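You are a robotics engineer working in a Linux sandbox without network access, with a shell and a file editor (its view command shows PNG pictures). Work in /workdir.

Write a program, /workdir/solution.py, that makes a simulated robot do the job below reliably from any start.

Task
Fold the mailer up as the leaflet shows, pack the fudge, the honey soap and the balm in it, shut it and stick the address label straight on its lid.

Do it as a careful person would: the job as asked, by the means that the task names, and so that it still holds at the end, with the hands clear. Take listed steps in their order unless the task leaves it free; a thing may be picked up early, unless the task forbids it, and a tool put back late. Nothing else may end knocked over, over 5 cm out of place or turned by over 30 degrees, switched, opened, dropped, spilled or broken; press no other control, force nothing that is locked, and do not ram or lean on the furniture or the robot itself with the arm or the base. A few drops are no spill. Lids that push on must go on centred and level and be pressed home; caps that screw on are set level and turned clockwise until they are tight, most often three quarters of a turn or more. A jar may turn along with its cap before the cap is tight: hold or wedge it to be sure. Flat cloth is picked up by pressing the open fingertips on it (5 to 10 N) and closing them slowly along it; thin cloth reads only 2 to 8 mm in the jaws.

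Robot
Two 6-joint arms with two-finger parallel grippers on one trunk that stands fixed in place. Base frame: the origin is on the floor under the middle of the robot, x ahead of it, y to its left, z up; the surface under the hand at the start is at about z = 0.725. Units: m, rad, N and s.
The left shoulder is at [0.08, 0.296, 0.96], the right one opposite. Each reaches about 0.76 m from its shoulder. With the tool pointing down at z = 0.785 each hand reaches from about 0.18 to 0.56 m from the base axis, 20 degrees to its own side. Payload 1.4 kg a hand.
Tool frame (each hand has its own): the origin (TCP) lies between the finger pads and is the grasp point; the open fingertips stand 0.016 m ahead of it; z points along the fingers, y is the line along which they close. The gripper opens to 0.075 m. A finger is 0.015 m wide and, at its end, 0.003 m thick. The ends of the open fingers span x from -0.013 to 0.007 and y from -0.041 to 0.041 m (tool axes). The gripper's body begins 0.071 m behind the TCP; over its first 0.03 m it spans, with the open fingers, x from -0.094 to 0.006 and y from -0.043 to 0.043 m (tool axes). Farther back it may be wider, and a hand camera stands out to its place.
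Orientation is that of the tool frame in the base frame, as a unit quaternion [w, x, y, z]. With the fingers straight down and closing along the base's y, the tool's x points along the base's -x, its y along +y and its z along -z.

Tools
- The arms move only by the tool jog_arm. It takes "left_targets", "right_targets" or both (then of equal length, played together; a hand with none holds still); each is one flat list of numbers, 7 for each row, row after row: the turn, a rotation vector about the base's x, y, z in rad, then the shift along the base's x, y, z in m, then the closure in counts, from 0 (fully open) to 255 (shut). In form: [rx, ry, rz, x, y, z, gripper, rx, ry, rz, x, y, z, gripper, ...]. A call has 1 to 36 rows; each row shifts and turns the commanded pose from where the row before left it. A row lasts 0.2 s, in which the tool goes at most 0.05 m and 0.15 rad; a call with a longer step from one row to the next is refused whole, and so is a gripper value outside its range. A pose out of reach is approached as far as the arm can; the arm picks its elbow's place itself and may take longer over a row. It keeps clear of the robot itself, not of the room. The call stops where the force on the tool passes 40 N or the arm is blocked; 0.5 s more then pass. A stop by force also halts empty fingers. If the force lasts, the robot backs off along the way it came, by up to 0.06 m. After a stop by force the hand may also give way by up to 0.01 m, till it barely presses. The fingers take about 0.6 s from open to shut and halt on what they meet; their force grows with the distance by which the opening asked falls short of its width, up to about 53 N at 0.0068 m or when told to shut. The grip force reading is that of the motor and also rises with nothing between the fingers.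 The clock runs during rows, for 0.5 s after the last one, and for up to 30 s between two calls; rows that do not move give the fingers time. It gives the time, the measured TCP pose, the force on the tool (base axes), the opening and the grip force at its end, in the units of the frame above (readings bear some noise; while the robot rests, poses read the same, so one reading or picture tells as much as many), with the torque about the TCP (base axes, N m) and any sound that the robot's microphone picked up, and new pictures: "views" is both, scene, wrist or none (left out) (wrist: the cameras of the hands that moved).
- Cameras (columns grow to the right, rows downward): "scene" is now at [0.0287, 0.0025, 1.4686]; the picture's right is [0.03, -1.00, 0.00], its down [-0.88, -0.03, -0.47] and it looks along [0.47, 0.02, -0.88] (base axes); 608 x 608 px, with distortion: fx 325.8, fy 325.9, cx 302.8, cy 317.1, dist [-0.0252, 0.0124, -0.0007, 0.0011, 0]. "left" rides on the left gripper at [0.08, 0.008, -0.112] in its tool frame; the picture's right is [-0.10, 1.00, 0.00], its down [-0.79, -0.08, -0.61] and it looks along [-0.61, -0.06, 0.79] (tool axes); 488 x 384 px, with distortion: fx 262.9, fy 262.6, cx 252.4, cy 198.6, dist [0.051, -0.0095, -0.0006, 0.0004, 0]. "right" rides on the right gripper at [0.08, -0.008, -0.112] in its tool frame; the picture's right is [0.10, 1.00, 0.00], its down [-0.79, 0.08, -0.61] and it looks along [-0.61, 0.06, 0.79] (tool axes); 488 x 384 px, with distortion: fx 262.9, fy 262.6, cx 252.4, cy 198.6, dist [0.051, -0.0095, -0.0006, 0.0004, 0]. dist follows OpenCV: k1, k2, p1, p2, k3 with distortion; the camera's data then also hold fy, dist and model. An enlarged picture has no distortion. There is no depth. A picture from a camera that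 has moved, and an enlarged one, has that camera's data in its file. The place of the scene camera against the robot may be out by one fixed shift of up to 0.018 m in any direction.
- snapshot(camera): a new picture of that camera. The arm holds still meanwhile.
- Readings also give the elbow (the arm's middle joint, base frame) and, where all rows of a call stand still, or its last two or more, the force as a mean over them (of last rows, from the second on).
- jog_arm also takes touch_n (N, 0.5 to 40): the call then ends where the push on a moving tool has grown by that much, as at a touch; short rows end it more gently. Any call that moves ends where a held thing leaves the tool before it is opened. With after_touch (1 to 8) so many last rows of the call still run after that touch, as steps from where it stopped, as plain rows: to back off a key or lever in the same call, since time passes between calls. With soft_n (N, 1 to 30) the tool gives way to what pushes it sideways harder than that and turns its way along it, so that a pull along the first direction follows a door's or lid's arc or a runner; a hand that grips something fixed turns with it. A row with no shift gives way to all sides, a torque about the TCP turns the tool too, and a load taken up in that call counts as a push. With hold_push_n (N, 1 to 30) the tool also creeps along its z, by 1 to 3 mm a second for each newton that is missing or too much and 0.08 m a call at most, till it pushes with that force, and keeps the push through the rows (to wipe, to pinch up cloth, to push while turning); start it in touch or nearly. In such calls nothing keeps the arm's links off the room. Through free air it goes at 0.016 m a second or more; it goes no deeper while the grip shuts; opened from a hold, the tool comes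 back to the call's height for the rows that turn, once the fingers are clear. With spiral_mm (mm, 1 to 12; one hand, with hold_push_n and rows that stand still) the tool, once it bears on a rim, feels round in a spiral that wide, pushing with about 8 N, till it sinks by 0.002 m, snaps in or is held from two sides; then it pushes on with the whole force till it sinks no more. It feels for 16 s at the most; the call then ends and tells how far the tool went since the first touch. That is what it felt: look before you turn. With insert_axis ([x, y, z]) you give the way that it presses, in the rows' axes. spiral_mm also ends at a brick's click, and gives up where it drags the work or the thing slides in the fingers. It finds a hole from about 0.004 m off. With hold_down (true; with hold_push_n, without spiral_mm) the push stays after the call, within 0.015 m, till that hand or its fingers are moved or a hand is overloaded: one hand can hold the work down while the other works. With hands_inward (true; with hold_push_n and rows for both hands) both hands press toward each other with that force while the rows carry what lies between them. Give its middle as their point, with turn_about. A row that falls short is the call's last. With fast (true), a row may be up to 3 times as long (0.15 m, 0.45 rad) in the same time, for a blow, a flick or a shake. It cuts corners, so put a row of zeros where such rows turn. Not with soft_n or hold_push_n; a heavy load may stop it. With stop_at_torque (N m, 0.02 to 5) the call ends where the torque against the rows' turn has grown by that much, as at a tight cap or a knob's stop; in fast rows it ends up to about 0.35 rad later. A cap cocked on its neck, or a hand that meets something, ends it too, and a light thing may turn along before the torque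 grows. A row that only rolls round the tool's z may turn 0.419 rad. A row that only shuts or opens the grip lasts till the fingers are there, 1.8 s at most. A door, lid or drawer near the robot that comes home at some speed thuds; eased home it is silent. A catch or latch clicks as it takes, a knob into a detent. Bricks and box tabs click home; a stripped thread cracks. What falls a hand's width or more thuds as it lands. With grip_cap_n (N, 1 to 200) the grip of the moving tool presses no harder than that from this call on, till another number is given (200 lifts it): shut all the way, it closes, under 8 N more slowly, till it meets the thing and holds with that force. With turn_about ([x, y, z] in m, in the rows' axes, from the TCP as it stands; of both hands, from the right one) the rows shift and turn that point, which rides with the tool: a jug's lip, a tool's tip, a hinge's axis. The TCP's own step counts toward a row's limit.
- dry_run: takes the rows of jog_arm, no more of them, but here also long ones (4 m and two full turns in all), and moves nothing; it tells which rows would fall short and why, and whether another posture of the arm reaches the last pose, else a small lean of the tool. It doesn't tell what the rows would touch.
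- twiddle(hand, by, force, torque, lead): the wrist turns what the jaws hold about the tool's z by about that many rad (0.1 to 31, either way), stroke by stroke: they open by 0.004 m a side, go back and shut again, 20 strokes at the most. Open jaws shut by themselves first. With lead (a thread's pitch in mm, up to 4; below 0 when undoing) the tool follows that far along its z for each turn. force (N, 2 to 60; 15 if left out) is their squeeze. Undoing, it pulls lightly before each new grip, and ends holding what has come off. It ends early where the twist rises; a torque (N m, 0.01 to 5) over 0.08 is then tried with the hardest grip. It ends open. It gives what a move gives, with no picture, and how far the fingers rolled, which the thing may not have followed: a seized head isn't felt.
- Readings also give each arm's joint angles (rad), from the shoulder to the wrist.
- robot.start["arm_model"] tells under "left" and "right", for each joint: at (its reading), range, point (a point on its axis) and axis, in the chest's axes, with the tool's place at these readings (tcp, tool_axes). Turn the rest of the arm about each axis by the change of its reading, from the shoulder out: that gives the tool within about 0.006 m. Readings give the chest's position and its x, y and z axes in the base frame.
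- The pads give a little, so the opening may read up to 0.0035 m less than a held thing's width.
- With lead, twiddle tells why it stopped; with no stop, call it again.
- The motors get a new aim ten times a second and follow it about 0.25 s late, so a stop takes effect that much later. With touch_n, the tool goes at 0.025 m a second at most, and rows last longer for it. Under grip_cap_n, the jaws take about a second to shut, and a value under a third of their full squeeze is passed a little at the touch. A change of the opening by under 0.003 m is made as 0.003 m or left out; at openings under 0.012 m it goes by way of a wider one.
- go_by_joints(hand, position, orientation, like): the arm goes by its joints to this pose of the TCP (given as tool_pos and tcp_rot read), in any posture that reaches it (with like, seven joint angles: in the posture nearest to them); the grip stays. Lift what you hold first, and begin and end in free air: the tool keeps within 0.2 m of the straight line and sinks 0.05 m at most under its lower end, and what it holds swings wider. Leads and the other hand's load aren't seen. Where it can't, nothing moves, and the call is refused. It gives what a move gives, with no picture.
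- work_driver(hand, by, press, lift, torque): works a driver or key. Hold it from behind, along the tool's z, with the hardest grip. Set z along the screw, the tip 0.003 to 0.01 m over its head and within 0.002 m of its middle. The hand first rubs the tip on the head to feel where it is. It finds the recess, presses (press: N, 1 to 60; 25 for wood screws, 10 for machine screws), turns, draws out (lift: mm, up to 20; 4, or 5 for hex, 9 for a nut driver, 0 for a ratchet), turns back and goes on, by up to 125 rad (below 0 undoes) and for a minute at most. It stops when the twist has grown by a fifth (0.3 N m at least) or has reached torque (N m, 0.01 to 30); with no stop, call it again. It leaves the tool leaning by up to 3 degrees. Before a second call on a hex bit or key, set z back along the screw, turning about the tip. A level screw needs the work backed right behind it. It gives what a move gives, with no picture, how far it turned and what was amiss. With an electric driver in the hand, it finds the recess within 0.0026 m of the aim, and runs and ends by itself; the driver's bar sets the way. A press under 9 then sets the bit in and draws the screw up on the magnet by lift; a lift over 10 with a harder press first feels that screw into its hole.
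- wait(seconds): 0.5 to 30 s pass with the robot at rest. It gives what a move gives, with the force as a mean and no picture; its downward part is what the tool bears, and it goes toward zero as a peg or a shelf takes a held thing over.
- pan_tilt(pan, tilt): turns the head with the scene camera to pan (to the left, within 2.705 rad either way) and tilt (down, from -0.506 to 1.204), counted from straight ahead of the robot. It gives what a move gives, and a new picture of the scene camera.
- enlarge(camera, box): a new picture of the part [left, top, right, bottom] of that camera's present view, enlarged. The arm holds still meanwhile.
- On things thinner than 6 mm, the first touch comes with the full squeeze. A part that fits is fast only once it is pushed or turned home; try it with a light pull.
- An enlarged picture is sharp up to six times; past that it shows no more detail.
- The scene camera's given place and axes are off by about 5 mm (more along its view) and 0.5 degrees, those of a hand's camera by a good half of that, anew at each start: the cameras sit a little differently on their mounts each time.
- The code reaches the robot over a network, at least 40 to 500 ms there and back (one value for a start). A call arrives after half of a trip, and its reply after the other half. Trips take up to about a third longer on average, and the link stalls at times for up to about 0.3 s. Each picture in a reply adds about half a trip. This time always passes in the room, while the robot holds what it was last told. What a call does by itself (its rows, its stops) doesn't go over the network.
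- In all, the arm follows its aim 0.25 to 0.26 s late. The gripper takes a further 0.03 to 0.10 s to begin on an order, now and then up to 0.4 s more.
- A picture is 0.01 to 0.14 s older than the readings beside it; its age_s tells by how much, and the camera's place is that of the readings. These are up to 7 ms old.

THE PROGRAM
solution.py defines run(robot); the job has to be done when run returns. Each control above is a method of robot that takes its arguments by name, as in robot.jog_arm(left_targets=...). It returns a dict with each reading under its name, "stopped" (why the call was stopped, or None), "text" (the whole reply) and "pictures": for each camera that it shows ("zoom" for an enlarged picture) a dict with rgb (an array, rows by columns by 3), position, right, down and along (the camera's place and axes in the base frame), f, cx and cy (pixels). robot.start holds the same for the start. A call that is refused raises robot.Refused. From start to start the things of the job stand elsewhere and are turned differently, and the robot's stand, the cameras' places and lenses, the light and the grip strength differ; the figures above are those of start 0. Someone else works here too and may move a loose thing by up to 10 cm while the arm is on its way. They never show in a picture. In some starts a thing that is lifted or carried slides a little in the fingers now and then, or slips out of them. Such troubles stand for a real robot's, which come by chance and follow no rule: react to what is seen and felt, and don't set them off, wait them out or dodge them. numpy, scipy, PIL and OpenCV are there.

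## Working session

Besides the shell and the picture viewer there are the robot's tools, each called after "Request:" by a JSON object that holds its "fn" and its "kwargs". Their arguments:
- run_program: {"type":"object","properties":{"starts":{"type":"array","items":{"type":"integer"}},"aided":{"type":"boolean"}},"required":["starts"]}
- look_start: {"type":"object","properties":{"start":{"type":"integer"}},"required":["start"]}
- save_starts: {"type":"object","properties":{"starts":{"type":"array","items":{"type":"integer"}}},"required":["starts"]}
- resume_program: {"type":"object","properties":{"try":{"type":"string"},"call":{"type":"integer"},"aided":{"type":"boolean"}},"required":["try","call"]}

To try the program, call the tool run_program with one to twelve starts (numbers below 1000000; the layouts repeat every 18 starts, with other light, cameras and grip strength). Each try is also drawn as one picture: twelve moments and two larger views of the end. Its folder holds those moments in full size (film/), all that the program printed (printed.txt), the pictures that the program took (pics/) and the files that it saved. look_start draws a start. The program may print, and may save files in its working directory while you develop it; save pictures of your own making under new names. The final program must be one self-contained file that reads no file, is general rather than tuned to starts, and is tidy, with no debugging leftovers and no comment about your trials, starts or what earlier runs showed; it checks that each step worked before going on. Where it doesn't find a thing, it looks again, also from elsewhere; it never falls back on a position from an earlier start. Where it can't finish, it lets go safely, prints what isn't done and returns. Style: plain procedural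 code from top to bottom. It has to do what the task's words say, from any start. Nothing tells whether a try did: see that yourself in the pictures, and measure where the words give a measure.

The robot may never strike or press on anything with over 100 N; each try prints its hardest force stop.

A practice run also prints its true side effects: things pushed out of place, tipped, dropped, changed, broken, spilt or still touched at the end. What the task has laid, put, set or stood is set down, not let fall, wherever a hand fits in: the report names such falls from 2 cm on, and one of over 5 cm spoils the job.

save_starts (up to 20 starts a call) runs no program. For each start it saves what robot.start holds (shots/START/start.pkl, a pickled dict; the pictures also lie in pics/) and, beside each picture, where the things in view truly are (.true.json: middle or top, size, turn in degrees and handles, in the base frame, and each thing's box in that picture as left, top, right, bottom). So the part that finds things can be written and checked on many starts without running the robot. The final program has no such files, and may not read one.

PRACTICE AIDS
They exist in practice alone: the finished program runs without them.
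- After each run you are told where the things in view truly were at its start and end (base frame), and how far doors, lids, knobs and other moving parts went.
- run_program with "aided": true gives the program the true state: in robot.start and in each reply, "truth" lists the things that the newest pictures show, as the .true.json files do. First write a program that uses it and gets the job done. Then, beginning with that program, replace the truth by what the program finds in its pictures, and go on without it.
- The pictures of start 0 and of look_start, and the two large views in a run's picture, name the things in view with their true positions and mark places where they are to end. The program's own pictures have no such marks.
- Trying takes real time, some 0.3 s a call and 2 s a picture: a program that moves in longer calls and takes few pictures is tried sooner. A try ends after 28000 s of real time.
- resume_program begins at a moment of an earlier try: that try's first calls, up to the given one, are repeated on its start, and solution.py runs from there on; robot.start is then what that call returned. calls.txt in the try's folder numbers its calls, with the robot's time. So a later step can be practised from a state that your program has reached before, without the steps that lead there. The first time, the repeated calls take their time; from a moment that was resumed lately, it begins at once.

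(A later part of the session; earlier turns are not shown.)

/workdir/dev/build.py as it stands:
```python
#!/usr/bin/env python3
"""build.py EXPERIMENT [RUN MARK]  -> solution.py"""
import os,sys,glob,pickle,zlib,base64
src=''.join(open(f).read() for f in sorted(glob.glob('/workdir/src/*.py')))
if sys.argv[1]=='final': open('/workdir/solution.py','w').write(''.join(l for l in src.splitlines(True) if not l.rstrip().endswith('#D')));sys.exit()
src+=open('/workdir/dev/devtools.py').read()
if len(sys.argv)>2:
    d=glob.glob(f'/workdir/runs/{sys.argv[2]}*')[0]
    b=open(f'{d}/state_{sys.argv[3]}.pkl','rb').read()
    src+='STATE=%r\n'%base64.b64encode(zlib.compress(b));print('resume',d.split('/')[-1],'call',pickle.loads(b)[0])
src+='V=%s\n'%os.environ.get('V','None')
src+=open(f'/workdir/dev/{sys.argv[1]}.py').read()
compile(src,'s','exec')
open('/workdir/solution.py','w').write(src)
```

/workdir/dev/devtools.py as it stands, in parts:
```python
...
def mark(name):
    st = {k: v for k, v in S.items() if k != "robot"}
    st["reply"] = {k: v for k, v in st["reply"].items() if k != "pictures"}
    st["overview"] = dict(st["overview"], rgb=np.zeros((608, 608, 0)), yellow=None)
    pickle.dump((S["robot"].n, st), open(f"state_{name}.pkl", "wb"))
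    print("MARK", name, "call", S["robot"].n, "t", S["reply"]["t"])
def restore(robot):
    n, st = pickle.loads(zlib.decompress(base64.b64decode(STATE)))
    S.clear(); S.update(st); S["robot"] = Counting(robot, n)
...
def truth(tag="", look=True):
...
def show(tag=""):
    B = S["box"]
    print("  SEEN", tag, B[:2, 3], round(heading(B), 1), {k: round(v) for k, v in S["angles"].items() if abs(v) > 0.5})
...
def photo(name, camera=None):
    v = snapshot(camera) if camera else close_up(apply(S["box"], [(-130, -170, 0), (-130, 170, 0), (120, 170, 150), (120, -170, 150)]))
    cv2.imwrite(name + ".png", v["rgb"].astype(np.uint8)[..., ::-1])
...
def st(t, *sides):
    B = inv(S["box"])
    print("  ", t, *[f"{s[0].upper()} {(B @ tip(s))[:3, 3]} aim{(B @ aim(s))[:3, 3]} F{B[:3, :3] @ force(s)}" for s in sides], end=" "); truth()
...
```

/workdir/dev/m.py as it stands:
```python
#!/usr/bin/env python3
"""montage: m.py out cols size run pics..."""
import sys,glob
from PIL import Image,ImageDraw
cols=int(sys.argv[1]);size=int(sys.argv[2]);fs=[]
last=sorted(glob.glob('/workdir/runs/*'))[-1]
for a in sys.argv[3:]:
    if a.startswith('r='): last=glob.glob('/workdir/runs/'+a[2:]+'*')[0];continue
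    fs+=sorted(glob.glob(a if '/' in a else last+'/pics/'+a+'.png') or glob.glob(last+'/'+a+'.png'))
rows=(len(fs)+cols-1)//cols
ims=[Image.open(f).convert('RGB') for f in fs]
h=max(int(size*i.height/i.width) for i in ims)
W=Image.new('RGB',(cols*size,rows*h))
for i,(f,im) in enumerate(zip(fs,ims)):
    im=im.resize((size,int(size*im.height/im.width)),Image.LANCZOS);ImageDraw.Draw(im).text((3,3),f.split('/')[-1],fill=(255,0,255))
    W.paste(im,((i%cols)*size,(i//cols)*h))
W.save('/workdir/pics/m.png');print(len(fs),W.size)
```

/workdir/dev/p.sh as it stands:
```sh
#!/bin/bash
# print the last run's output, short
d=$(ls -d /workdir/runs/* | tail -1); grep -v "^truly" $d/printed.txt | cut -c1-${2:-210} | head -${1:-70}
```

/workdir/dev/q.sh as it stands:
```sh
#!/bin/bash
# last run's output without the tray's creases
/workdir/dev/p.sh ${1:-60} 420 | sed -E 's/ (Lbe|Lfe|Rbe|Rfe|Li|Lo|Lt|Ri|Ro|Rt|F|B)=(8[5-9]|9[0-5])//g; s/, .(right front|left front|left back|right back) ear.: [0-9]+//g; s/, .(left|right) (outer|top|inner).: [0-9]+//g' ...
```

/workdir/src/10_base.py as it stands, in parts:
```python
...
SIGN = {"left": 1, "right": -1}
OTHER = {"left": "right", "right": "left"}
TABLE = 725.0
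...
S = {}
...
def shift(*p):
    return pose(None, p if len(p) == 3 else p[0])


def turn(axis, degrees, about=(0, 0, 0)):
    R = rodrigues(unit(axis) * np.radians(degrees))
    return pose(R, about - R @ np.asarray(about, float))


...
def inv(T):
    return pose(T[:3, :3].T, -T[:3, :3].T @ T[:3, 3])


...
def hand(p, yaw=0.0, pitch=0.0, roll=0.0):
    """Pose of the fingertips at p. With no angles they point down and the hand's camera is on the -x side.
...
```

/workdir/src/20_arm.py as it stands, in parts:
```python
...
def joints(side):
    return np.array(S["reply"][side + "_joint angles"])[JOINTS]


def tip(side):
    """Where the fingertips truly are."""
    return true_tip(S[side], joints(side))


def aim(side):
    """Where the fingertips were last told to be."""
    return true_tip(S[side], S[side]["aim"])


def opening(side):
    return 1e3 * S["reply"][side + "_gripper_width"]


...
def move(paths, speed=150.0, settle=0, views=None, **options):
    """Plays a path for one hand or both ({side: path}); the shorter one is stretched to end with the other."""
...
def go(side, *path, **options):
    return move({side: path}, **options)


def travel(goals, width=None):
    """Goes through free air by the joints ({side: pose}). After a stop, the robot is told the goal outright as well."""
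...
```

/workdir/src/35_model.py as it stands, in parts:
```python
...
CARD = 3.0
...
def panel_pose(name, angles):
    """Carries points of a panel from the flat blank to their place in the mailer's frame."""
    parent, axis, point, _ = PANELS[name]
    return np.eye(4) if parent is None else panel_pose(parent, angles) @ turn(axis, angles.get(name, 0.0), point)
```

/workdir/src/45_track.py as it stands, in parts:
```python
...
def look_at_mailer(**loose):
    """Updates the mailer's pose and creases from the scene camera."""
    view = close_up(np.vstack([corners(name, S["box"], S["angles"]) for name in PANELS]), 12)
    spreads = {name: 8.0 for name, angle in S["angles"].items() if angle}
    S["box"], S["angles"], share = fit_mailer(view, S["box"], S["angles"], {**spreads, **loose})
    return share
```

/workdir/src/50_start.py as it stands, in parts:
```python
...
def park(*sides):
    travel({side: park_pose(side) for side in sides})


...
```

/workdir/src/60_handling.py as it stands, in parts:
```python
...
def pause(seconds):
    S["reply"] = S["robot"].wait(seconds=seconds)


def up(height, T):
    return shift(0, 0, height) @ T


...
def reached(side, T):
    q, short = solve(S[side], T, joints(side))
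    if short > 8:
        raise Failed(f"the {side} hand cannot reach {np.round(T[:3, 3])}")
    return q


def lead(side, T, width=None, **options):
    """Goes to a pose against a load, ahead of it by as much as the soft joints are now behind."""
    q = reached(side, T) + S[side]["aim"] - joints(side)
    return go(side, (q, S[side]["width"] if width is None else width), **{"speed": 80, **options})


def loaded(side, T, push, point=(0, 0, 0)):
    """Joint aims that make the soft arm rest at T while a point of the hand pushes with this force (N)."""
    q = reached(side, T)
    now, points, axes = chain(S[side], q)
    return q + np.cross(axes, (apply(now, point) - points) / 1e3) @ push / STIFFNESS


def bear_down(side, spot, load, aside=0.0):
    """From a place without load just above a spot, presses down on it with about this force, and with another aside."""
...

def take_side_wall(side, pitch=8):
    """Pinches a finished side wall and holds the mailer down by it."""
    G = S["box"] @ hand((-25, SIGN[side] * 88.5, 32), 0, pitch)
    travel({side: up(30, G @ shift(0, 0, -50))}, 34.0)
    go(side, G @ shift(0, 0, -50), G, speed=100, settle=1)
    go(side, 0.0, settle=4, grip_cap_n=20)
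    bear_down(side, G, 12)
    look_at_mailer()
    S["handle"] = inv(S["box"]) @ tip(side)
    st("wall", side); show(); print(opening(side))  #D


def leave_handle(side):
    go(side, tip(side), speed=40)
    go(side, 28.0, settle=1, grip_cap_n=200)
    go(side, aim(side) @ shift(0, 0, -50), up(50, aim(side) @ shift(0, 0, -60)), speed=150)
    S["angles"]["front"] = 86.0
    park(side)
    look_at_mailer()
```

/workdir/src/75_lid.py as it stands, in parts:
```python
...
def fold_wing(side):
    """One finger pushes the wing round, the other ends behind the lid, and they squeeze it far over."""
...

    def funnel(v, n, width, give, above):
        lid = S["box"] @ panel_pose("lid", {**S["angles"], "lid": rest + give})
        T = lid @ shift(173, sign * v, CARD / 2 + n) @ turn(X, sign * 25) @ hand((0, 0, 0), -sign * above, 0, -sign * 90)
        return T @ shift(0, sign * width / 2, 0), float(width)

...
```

Request:
{"fn": "resume_program", "kwargs": {"try": "078_start0", "call": 437, "aided": true}}

```text
start 0: the program ran to its end; ended at 712 s after 65 calls; force stops 0; side effects: none; picture: runs/080_start0/film.png
truly, at the start (base frame, m): mailer middle [0.406, -0.031, 0.726], turned -90.0 degrees; fudge middle [0.55, 0.192, 0.734], turned 158.0 degrees; mailer inside top [0.41, -0.031, 0.728], turned -90.0 degrees; honey soap middle [0.38, 0.367, 0.734], turned -55.0 degrees; balm middle [0.502, 0.295, 0.734], turned 175.0 degrees; address label middle [0.464, -0.336, 0.8], turned -123.0 degrees; mailer left inner wall middle [0.405, 0.164, 0.726], turned to 0.0 degrees (shut 90.0, open 0.0); mailer left wall top middle [0.405, 0.129, 0.726], turned to 0.0 degrees (shut 90.0, open 0.0); mailer left outer wall middle [0.406,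 0.094, 0.726], turned to -0.0 degrees (shut 90.0, open 0.0); label feeder middle [0.498, -0.358, 0.762], turned -123.0 degrees; mailer left front ear middle [0.319, 0.084, 0.726], turned to -0.0 degrees (shut 90.0, open 0.0); mailer left back ear middle [0.492, 0.085, 0.726], turned to 0.0 degrees (shut 90.0, open 0.0); mailer left lid wing middle [0.58, 0.075, 0.726], turned to 0.0 degrees (shut 90.0, open 0.0); mailer front wall middle [0.318, -0.031, 0.726], turned to 0.0 degrees (shut 90.0, open 0.0); mailer right inner wall middle [0.406, -0.225, 0.726], turned to 0.0 degrees (shut 90.0, open 0.0); mailer back wall middle [0.494, -0.03, 0.726], turned to -0.0 degrees (shut 90.0, open 0.0)
truly, at the end (base frame, m): mailer middle [0.423, 0.015, 0.726], turned -89.0 degrees; fudge middle [0.449, 0.441, 0.734], turned -120.0 degrees; mailer inside top [0.427, 0.015, 0.728], turned -89.0 degrees; honey soap middle [0.38, 0.367, 0.734], turned -55.0 degrees; balm middle [0.502, 0.295, 0.734], turned 175.0 degrees; address label middle [0.464, -0.336, 0.8], turned -123.0 degrees; label feeder middle [0.498, -0.358, 0.762], turned -123.0 degrees; mailer left lid wing middle [0.474, 0.105, 0.849], turned to 70.9 degrees (shut 90.0, open 0.0); mailer left wall top middle [0.422, 0.105, 0.79], turned to 85.9 degrees (shut 90.0, open 0.0)
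truly, parts that move: mailer left inner wall turns from 90 (shut) to 0 (open) degrees: 0 at the start, 0 to 93.4 on the way, 93.4 at the end; mailer left wall top turns from 90 (shut) to 0 (open) degrees: 0 at the start, 0 to 87.4 on the way, 85.9 at the end; mailer left outer wall turns from 90 (shut) to 0 (open) degrees: -0 at the start, -0 to 90.4 on the way, 89.6 at the end; mailer left front ear turns from 90 (shut) to 0 (open) degrees: -0 at the start, -0 to 89.5 on the way, 89.5 at the end; mailer left back ear turns from 90 (shut) to 0 (open) degrees: 0 at the start, 0 to 0 on the way, 0 at the end; mailer left lid wing turns from 90 (shut) to 0 (open) degrees: 0 at the start, 0 to 122 on the way, 70.9 at the end; mailer front wall turns from 90 (shut) to 0 (open) degrees: 0 at the start, 0 to 90.5 on the way, 90.3 at the end; mailer right inner wall turns from 90 (shut) to 0 (open) degrees: 0 at the start, 0 to 87.9 on the way, 87.8 at the end
i=88 Rw=73 Ro=90 Rt=92
  SEEN  [437.5  19.8] 3.3 {'left wing': 32, 'back': 88, 'lid': -11, 'front': 89, 'right front ear': 88, 'right back ear': 92, 'left front ear': 84, 'left back ear': 84, 'left outer': 100, 'left top': 88, 'left inner': 90, 'right outer': 94, 'right top': 90, 'right inner': 90, 'tuck': 77, 'right wing': 76}
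8.9
   behind L [115.9 139.5 106.8] aim[116.  138.6 106.1] F[-3.5  0.8  1. ] T 475  box[417, 21, 727],-87,0 B=90 F=90 Li=93 Lw=27 Lo=90 Lt=86 Ri=88 Rw=73 Ro=90 Rt=92
   (122, 3, 50, 8, 38) L [ 83.6 131.3 114.7] aim[ 82.6 131.7 115.6] F[ 4.2 -0.3 -0.9] T 477  box[417, 21, 727],-87,0 B=90 F=90 Li=93 Lw=31 Lo=90 Lt=86 Ri=88 Rw=73 Ro=90 Rt=92
   (116, 25, 50, 12, 35) L [ 58.8 127.7 119.3] aim[ 55.8 127.  118.9] F[ 4.5  0.3 -1.9] T 479  box[416, 21, 727],-86,0 B=90 F=90 Li=93 Lw=49 Lo=90 Lt=86 Ri=88 Rw=73 Ro=90 Rt=93
   (102, 37, 50, 12, 30) L [ 48.4 115.4 118.5] aim[ 41.7 112.  117.9] F[ 2.4 -0.2 -0.4] T 481  box[416, 21, 727],-86,0 B=90 F=90 Li=93 Lw=66 Lo=90 Lt=86 Ri=88 Rw=73 Ro=90 Rt=93
   (84, 42, 50, 10, 20) L [ 39.6  95.4 118.6] aim[ 34.9  91.6 118.3] F[-0.1  1.6  1.6] T 483  box[416, 21, 728],-86,1 F=90 Li=93 Lw=90 Lo=90 Lt=86 L=-10 Ri=88 Rw=74 Ro=90 Rt=93
   (65, 39, 47, 8, 12) L [ 43.5  74.6 117.4] aim[ 40.   71.6 118.9] F[0.7 1.5 2.4] T 485  box[416, 21, 728],-86,1 F=90 Li=93 Lw=112 Lo=90 Lt=86 L=-12 Ri=88 Rw=75 Ro=90 Rt=93
   (53, 31, 42, 6, 6) L [ 53.7  63.2 119.1] aim[ 49.1  59.  120.3] F[-1.4  5.4  1.6] T 487  box[422, 19, 729],-89,2 F=90 Li=93 Lw=118 Lo=90 Lt=86 L=-16 Ri=88 Ro=90 Rt=93 T=79
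   (44, 19, 34, 5, 6) L [ 65.2  52.  119.8] aim[ 57.7  47.  119.1] F[-1.5  6.9  2.7] T 489  box[429, 13, 729],-92,2 F=90 Li=93 Lw=122 Lo=90 Lt=86 L=-17 Ri=88 Ro=90 Rt=93 T=79
  SEEN  [445.6  15.6] 0.6 {'left wing': 77, 'back': 87, 'lid': -12, 'front': 83, 'right front ear': 87, 'right back ear': 92, 'left front ear': 87, 'left back ear': 87, 'left outer': 100, 'left top': 88, 'left inner': 90, 'right outer': 92, 'right top': 90, 'right inner': 90, 'tuck': 81, 'right wing': 76}
T 495  box[425, 15, 726],-89,0 B=90 F=90 Li=93 Lo=90 Lt=86 L=-17 Ri=88 Rw=73 Ro=90 Rt=93
  SEEN  [444.2  16.5] 0.6 {'left wing': 78, 'back': 87, 'lid': -12, 'front': 85, 'right front ear': 87, 'right back ear': 92, 'left front ear': 88, 'left back ear': 88, 'left outer': 100, 'left top': 88, 'left inner': 90, 'right outer': 87, 'right top': 90, 'right inner': 90, 'tuck': 86, 'right wing': 72}
T 501  box[423, 15, 726],-89,0 Lw=71 Lt=86
MARK wings call 501 t 710.5
```

```bash
cd /workdir; dev/q.sh 13; python dev/m.py 1 700 done
```

```text
   behind R [ 117.7 -136.8   99.1] aim[ 118.2 -138.6   97.6] F[-3.1  0.1 -0.4] T 440  box[411, 12, 726],-88,0 Lw=27
   (122, 3, 50, 8, 38) R [  91.1 -135.8  110.2] aim[  87.  -134.2  110.8] F[ 5.3 -0.9 -0.5] T 442  box[411, 12, 727],-89,0 Lw=27 Rw=9
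   (116, 25, 50, 12, 35) R [  63.5 -129.6  114.6] aim[  57.1 -125.2  118. ] F[ 4.7 -1.9 -1.3] T 444  box[410, 12, 728],-89,1 Lw=27 Rw=23
   (102, 37, 50, 12, 30) R [  50.5 -117.2  116.9] aim[  42.9 -108.5  122.8] F[ 4.8 -3.1 -1.5] T 446  box[410, 12, 729],-89,2 Lw=27 Rw=47
   (84, 42, 50, 10, 20) R [ 41.2 -91.9 123.3] aim[ 37.9 -86.9 126.2] F[-0.1 -2.9  1.2] T 448  box[410, 12, 729],-89,2 Lw=27 L=-10 Rw=91
   (65, 39, 47, 8, 12) R [ 46.8 -73.3 121.5] aim[ 46.2 -70.3 123.2] F[ 0.2 -1.6  1.4] T 450  box[410, 12, 729],-89,2 L=-16 Rw=113 T=79
   (53, 31, 42, 6, 6) R [ 58.8 -62.1 121. ] aim[ 56.6 -58.9 120.9] F[-1.1 -4.2  2.4] T 452  box[416, 16, 729],-86,1 L=-18 Rw=120 T=79
   (44, 19, 34, 5, 6) R [ 71.9 -53.9 118.6] aim[ 64.4 -47.9 116.7] F[-2.4 -7.2  2. ] T 454  box[421, 22, 728],-83,1 L=-18 Rw=124 T=79
  SEEN  [437.5  18.6] 4.0 {'left wing': 31, 'back': 91, 'lid': -15, 'front': 93, 'tuck': 70, 'right wing': 76}
T 460  box[417, 20, 726],-86,0 Lw=27 L=-15
MARK rwing call 460 t 653.9
   wall R [-26.6 -92.1  30.4] aim[-39.5 -96.7  21.2] F[-0.4 -0.1 12.9] T 472  box[416, 21, 727],-87,0 L=-15 Rw=73
  SEEN  [437.5  19.8] 3.3 {'left wing': 32, 'back': 88, 'lid': -11, 'front': 89, 'tuck': 77, 'right wing': 76}
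1 (700, 700)
```

View /workdir/pics/m.png

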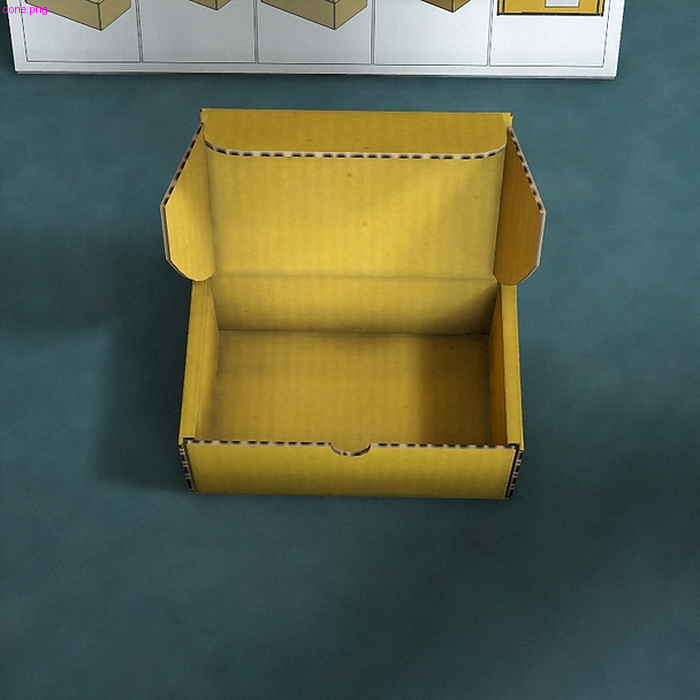

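```bash
cd /workdir; python - <<'EOF'
p='src/60_handling.py'; s=open(p).read()
a=s.index('def lead('); b=s.index('def loaded(')
s=s[:a]+'''def lead(side, T, width=None, steady=False, **options):
    """Goes to a pose against a load, ahead of it by as much as the soft joints are now behind.

    With steady, the other hand, which holds the mailer, makes up for what it has given way.
    """
    other = OTHER[side]
    paths = {side: [(reached(side, T) + S[side]["aim"] - joints(side), S[side]["width"] if width is None else width)]}
    if steady:
        paths[other] = [S[other]["aim"] + S["steady"]["joints"] - joints(other)]
    return move(paths, **{"speed": 80, **options})


def relax(side, *path):
    """Takes the load off both hands after a steadied push."""
    move({side: path, OTHER[side]: [S["steady"]["aim"]] * len(path)}, speed=60)


'''+s[b:]
a=s.index('def take_side_wall('); b=s.index('def leave_handle(')
s=s[:a]+'''def take_side_wall(side, pitch=8, goal=None):
    """Pinches a finished side wall, moves the mailer by it if asked to, and holds it down."""
    grip = hand((-22, SIGN[side] * 88.5, 34), 0, pitch)
    G = S["box"] @ grip
    travel({side: up(30, G @ shift(0, 0, -50))}, 34.0)
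    go(side, G @ shift(0, 0, -50), G, speed=100, settle=1)
    go(side, 0.0, settle=3, grip_cap_n=25)
    if goal is not None:
        go(side, up(8, G), up(8, goal @ grip), goal @ grip, speed=80, settle=1)
        S["box"] = goal
    bear_down(side, S["box"] @ grip, 12)
    look_at_mailer()
    S["handle"] = inv(S["box"]) @ tip(side)
    S["steady"] = {"joints": joints(side), "aim": S[side]["aim"]}
    st("wall", side); show(); print(opening(side))  #D


'''+s[b:]
open(p,'w').write(s)
p='src/75_lid.py'; s=open(p).read()
a=s.index('    def funnel('); b=s.index('    park(side)\n    S["angles"][f"{side} wing"]')
s=s[:a]+'''    def funnel(angle, ahead, above, give, slack=0.0):
        a, b = np.radians((angle, ahead))
        v, n = 42 * np.cos(a) + 2 * np.sin(a), 42 * np.sin(a) - 2 * np.cos(a)
        width = slack + (48.0 if angle < 100 else (n + 1.5) * np.cos(b) - (v - 1.5) * np.sin(b))
        lid = S["box"] @ panel_pose("lid", {**S["angles"], "lid": rest + give})
        T = lid @ shift(173, sign * (82.1 + v), CARD / 2 + n) @ turn(X, sign * ahead) @ hand((0, 0, 0), -sign * above, 0, -sign * 90)
        return T @ shift(0, sign * width / 2, 0), float(width)

    behind = funnel(-30, 25, 38, 0)[0]
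    travel({side: up(40, behind @ shift(0, 0, -60))}, 48.0)
    go(side, behind @ shift(0, 0, -60), behind, speed=100, settle=1)
    st("behind", side)  #D
    for state in ((15, 25, 38, 8), (40, 25, 35, 12), (65, 25, 30, 12), (90, 22, 20, 10), (112, 14, 12, 8), (130, 8, 6, 6), (145, 5, 6, 5),
                  (158, 5, 6, 5), (158, 5, 6, 5)):
        lead(side, *funnel(*state), steady=True, settle=1)
        st(state, side); print(opening(side))  #D
    pause(4)
    relax(side, funnel(130, 8, 6, 5, 5), funnel(105, 16, 12, 5, 8), funnel(80, 25, 25, 5))
    go(side, up(40, aim(side) @ shift(0, 0, -70)))
'''+s[b:]
open(p,'w').write(s)
EOF
cat > dev/y4.py <<'EOF'
def run(robot):
    restore(robot)
    leave_handle("left")
    take_side_wall("left", 30, shift(385, 40, TABLE))
    fold_wing("right"); mark("rwing")
    leave_handle("left")
    take_side_wall("right", 30, shift(385, -20, TABLE))
    fold_wing("left")
    leave_handle("right"); show(); truth(); mark("wings")
    photo("done")
EOF
python dev/build.py y4 078 tuck
```

```text
resume 078_start0 call 437
```

Request:
{"fn": "resume_program", "kwargs": {"try": "078_start0", "call": 437, "aided": true}}

```text
start 0: the program ran to its end; ended at 745 s after 92 calls; force stops 0; side effects: none; picture: runs/081_start0/film.png
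truly, at the start (base frame, m): mailer middle [0.406, -0.031, 0.726], turned -90.0 degrees; fudge middle [0.55, 0.192, 0.734], turned 158.0 degrees; mailer inside top [0.41, -0.031, 0.728], turned -90.0 degrees; honey soap middle [0.38, 0.367, 0.734], turned -55.0 degrees; balm middle [0.502, 0.295, 0.734], turned 175.0 degrees; address label middle [0.464, -0.336, 0.8], turned -123.0 degrees; mailer left inner wall middle [0.405, 0.164, 0.726], turned to 0.0 degrees (shut 90.0, open 0.0); mailer left wall top middle [0.405, 0.129, 0.726], turned to 0.0 degrees (shut 90.0, open 0.0); mailer left outer wall middle [0.406, 0.094, 0.726], turned to -0.0 degrees (shut 90.0, open 0.0); label feeder middle [0.498, -0.358, 0.762], turned -123.0 degrees; mailer left front ear middle [0.319, 0.084, 0.726], turned to -0.0 degrees (shut 90.0, open 0.0); mailer left back ear middle [0.492, 0.085, 0.726], turned to 0.0 degrees (shut 90.0, open 0.0); mailer left lid wing middle [0.58, 0.075, 0.726], turned to 0.0 degrees (shut 90.0, open 0.0); mailer front wall middle [0.318, -0.031, 0.726], turned to 0.0 degrees (shut 90.0, open 0.0); mailer right inner wall middle [0.406, -0.225, 0.726], turned to 0.0 degrees (shut 90.0, open 0.0); mailer back wall middle [0.494, -0.03, 0.726], turned to -0.0 degrees (shut 90.0, open 0.0)
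truly, at the end (base frame, m): mailer middle [0.335, 0.004, 0.726], turned -112.0 degrees; fudge middle [0.449, 0.441, 0.734], turned -120.0 degrees; mailer inside top [0.339, 0.003, 0.728], turned -112.0 degrees; honey soap middle [0.38, 0.367, 0.734], turned -55.0 degrees; balm middle [0.502, 0.295, 0.734], turned 175.0 degrees; address label middle [0.464, -0.336, 0.8], turned -123.0 degrees; label feeder middle [0.498, -0.358, 0.762], turned -123.0 degrees; mailer right lid wing middle [0.348, -0.088, 0.849], turned to 91.4 degrees (shut 90.0, open 0.0); mailer left wall top middle [0.368, 0.088, 0.79], turned to 84.5 degrees (shut 90.0, open 0.0); mailer left front ear middle [0.339, 0.1, 0.757], turned to 89.5 degrees (shut 90.0, open 0.0); mailer right wall top middle [0.302, -0.08, 0.789], turned to 91.8 degrees (shut 90.0, open 0.0)
truly, parts that move: mailer left inner wall turns from 90 (shut) to 0 (open) degrees: 0 at the start, 0 to 94.8 on the way, 94.8 at the end; mailer left wall top turns from 90 (shut) to 0 (open) degrees: 0 at the start, 0 to 87.4 on the way, 84.5 at the end; mailer left outer wall turns from 90 (shut) to 0 (open) degrees: -0 at the start, -0 to 90.4 on the way, 89.6 at the end; mailer left front ear turns from 90 (shut) to 0 (open) degrees: -0 at the start, -0 to 90 on the way, 89.5 at the end; mailer left back ear turns from 90 (shut) to 0 (open) degrees: 0 at the start, 0 to 0 on the way, 0 at the end; mailer left lid wing turns from 90 (shut) to 0 (open) degrees: 0 at the start, 0 to 30.6 on the way, 30.6 at the end; mailer front wall turns from 90 (shut) to 0 (open) degrees: 0 at the start, 0 to 90.4 on the way, 90.3 at the end; mailer right inner wall turns from 90 (shut) to 0 (open) degrees: 0 at the start, 0 to 87.5 on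 the way, 87.5 at the end
i=88 Rw=92 Ro=90 Rt=92
   (15, 25, 38, 8) L [ 72.4 133.6 110.2] aim[ 72.1 133.6 112.4] F[ 4.3 -0.1 -1.2] T 499  box[368, 46, 726],-110,0 F=90 Li=95 Lw=24 Lo=90 Lt=85 Rfe=90 Ri=88 Rw=92 Ro=90 Rt=92
48.800000000000004
   (40, 25, 35, 12) L [ 54.4 127.9 116.9] aim[ 53.7 125.7 119.6] F[ 3.7  0.4 -1.2] T 501  box[364, 45, 726],-108,0 F=90 Li=95 Lw=29 Lo=90 Lt=85 Rfe=90 Ri=88 Rw=92 Ro=90 Rt=92
48.800000000000004
   (65, 25, 30, 12) L [ 41.7 111.4 119.7] aim[ 41.5 109.6 122.2] F[ 3.5  0.6 -0.6] T 503  box[351, 36, 726],-105,0 F=90 Li=95 Lw=30 Lt=85 L=-11 Rfe=90 Ri=88 Rw=91 Ro=90 Rt=92
48.800000000000004
   (90, 22, 20, 10) L [ 41.2  92.6 122.2] aim[ 39.7  91.6 122.8] F[-1.1 -0.1  0.9] T 505  box[344, 27, 726],-106,0 F=90 Lw=30 Lt=84 L=-11 Rfe=90 Ri=88 Rw=91 Ro=90 Rt=92 T=79
48.800000000000004
   (112, 14, 12, 8) L [ 42.6  73.2 121.1] aim[ 41.6  72.8 121.1] F[-2.7 -0.1  2. ] T 507  box[339, 22, 726],-106,0 F=90 Lw=30 Lt=84 L=-11 Rfe=90 Ri=88 Rw=91 Ro=90 Rt=92 T=79
43.3
   (130, 8, 6, 6) L [ 47.4  59.7 118.5] aim[ 47.9  59.2 119.5] F[-1.4  0.2  1.8] T 509  box[338, 15, 726],-108,0 F=90 Lw=30 Lt=84 L=-12 Rfe=90 Ri=88 Rw=91 Ro=90 Rt=92 T=79
37.199999999999996
   (145, 5, 6, 5) L [ 55.9  50.4 120.9] aim[ 54.5  49.7 119.5] F[-3.  -0.8  0.6] T 511  box[339, 10, 726],-111,0 F=90 Lw=30 Lt=84 L=-12 Rfe=90 Ri=88 Rw=91 Ro=90 Rt=92 T=79
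30.200000000000003
   (158, 5, 6, 5) L [ 56.7  44.4 117.3] aim[ 56.5  44.1 116.1] F[0.9 1.6 0.9] T 513  box[336, 4, 726],-112,0 F=90 Lw=31 Lt=84 L=-12 Rfe=90 Ri=88 Rw=91 Ro=90 Rt=92 T=79
22.2
   (158, 5, 6, 5) L [ 56.8  44.6 116.4] aim[ 57.8  44.7 116.2] F[-1.5 -0.3 -0.4] T 515  box[336, 4, 726],-112,0 F=90 Lw=31 Lt=84 L=-12 Rfe=90 Ri=88 Rw=91 Ro=90 Rt=92 T=79
22.2
  SEEN  [372.8   5.9] -12.2 {'left wing': 90, 'back': 99, 'lid': -22, 'front': 85, 'right front ear': 88, 'right back ear': 92, 'left front ear': 87, 'left back ear': 86, 'left outer': 101, 'left top': 88, 'left inner': 90, 'right outer': 88, 'right top': 91, 'right inner': 90, 'tuck': 71, 'right wing': 94}
T 521  box[336, 4, 726],-112,0 B=90 F=90 Li=95 Lt=84 L=-12 Rfe=90 Ri=88 Rw=91 Ro=90 Rt=92
  SEEN  [375.2   0.9] -16.4 {'left wing': 90, 'back': 101, 'lid': -21, 'front': 86, 'right front ear': 88, 'right back ear': 92, 'left front ear': 86, 'left back ear': 83, 'left outer': 101, 'left top': 88, 'left inner': 90, 'right outer': 88, 'right top': 90, 'right inner': 89, 'tuck': 67, 'right wing': 94}
T 528  box[335, 4, 726],-112,0 Lfe=90 Lt=84 Rw=91 Rt=92
MARK wings call 528 t 744.0
```

```bash
cd /workdir && ls && wc -l src/*.py dev/*.py && cat dev/q.sh && cat dev/y4.py
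```

```text
dev
pics
runs
shots
solution.py
src
start0
   120 src/10_base.py
   191 src/20_arm.py
    70 src/30_cam.py
    40 src/35_model.py
   114 src/40_blank.py
    74 src/45_track.py
    55 src/50_start.py
   153 src/60_handling.py
   236 src/70_fold.py
    69 src/75_lid.py
    14 dev/build.py
    20 dev/cal1.py
    44 dev/cal2.py
    33 dev/cal3.py
    79 dev/devtools.py
    20 dev/e1.py
    13 dev/e2.py
    31 dev/genposes.py
    18 dev/geo1.py
    25 dev/keep_ears.py
    37 dev/keep_front.py
    41 dev/kin.py
    17 dev/layouts.py
    42 dev/lib0.py
    17 dev/m.py
    18 dev/o1.py
    22 dev/o2.py
    23 dev/o20.py
    37 dev/o21.py
    17 dev/o22.py
    23 dev/o3.py
    17 dev/o4.py
    18 dev/o5.py
    12 dev/o6.py
    17 dev/o7.py
    12 dev/o8.py
     7 dev/o9.py
    67 dev/off.py
   151 dev/old_60_fold.py
     1 dev/poses.py
    25 dev/rect.py
    70 dev/vis0.py
    19 dev/x0.py
    15 dev/x1.py
    44 dev/x10.py
    40 dev/x11.py
    41 dev/x11b.py
    39 dev/x11c.py
    43 dev/x11d.py
    43 dev/x11e.py
    38 dev/x11f.py
    13 dev/x12.py
    20 dev/x13.py
     9 dev/x2.py
    19 dev/x3.py
    38 dev/x4.py
    22 dev/x5.py
    34 dev/x6.py
    37 dev/x7.py
    25 dev/x8.py
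    20 dev/x9.py
    14 dev/y1.py
    18 dev/y2.py
    11 dev/y3.py
    10 dev/y4.py
    10 dev/z1.py
  2732 total
#!/bin/bash
# last run's output without the tray's creases
/workdir/dev/p.sh ${1:-60} 420 | sed -E 's/ (Lbe|Lfe|Rbe|Rfe|Li|Lo|Lt|Ri|Ro|Rt|F|B)=(8[5-9]|9[0-5])//g; s/, .(right front|left front|left back|right back) ear.: [0-9]+//g; s/, .(left|right) (outer|top|inner).: [0-9]+//g' | cut -c1-${2:-190}
def run(robot):
    restore(robot)
    leave_handle("left")
    take_side_wall("left", 30, shift(385, 40, TABLE))
    fold_wing("right"); mark("rwing")
    leave_handle("left")
    take_side_wall("right", 30, shift(385, -20, TABLE))
    fold_wing("left")
    leave_handle("right"); show(); truth(); mark("wings")
    photo("done")
```

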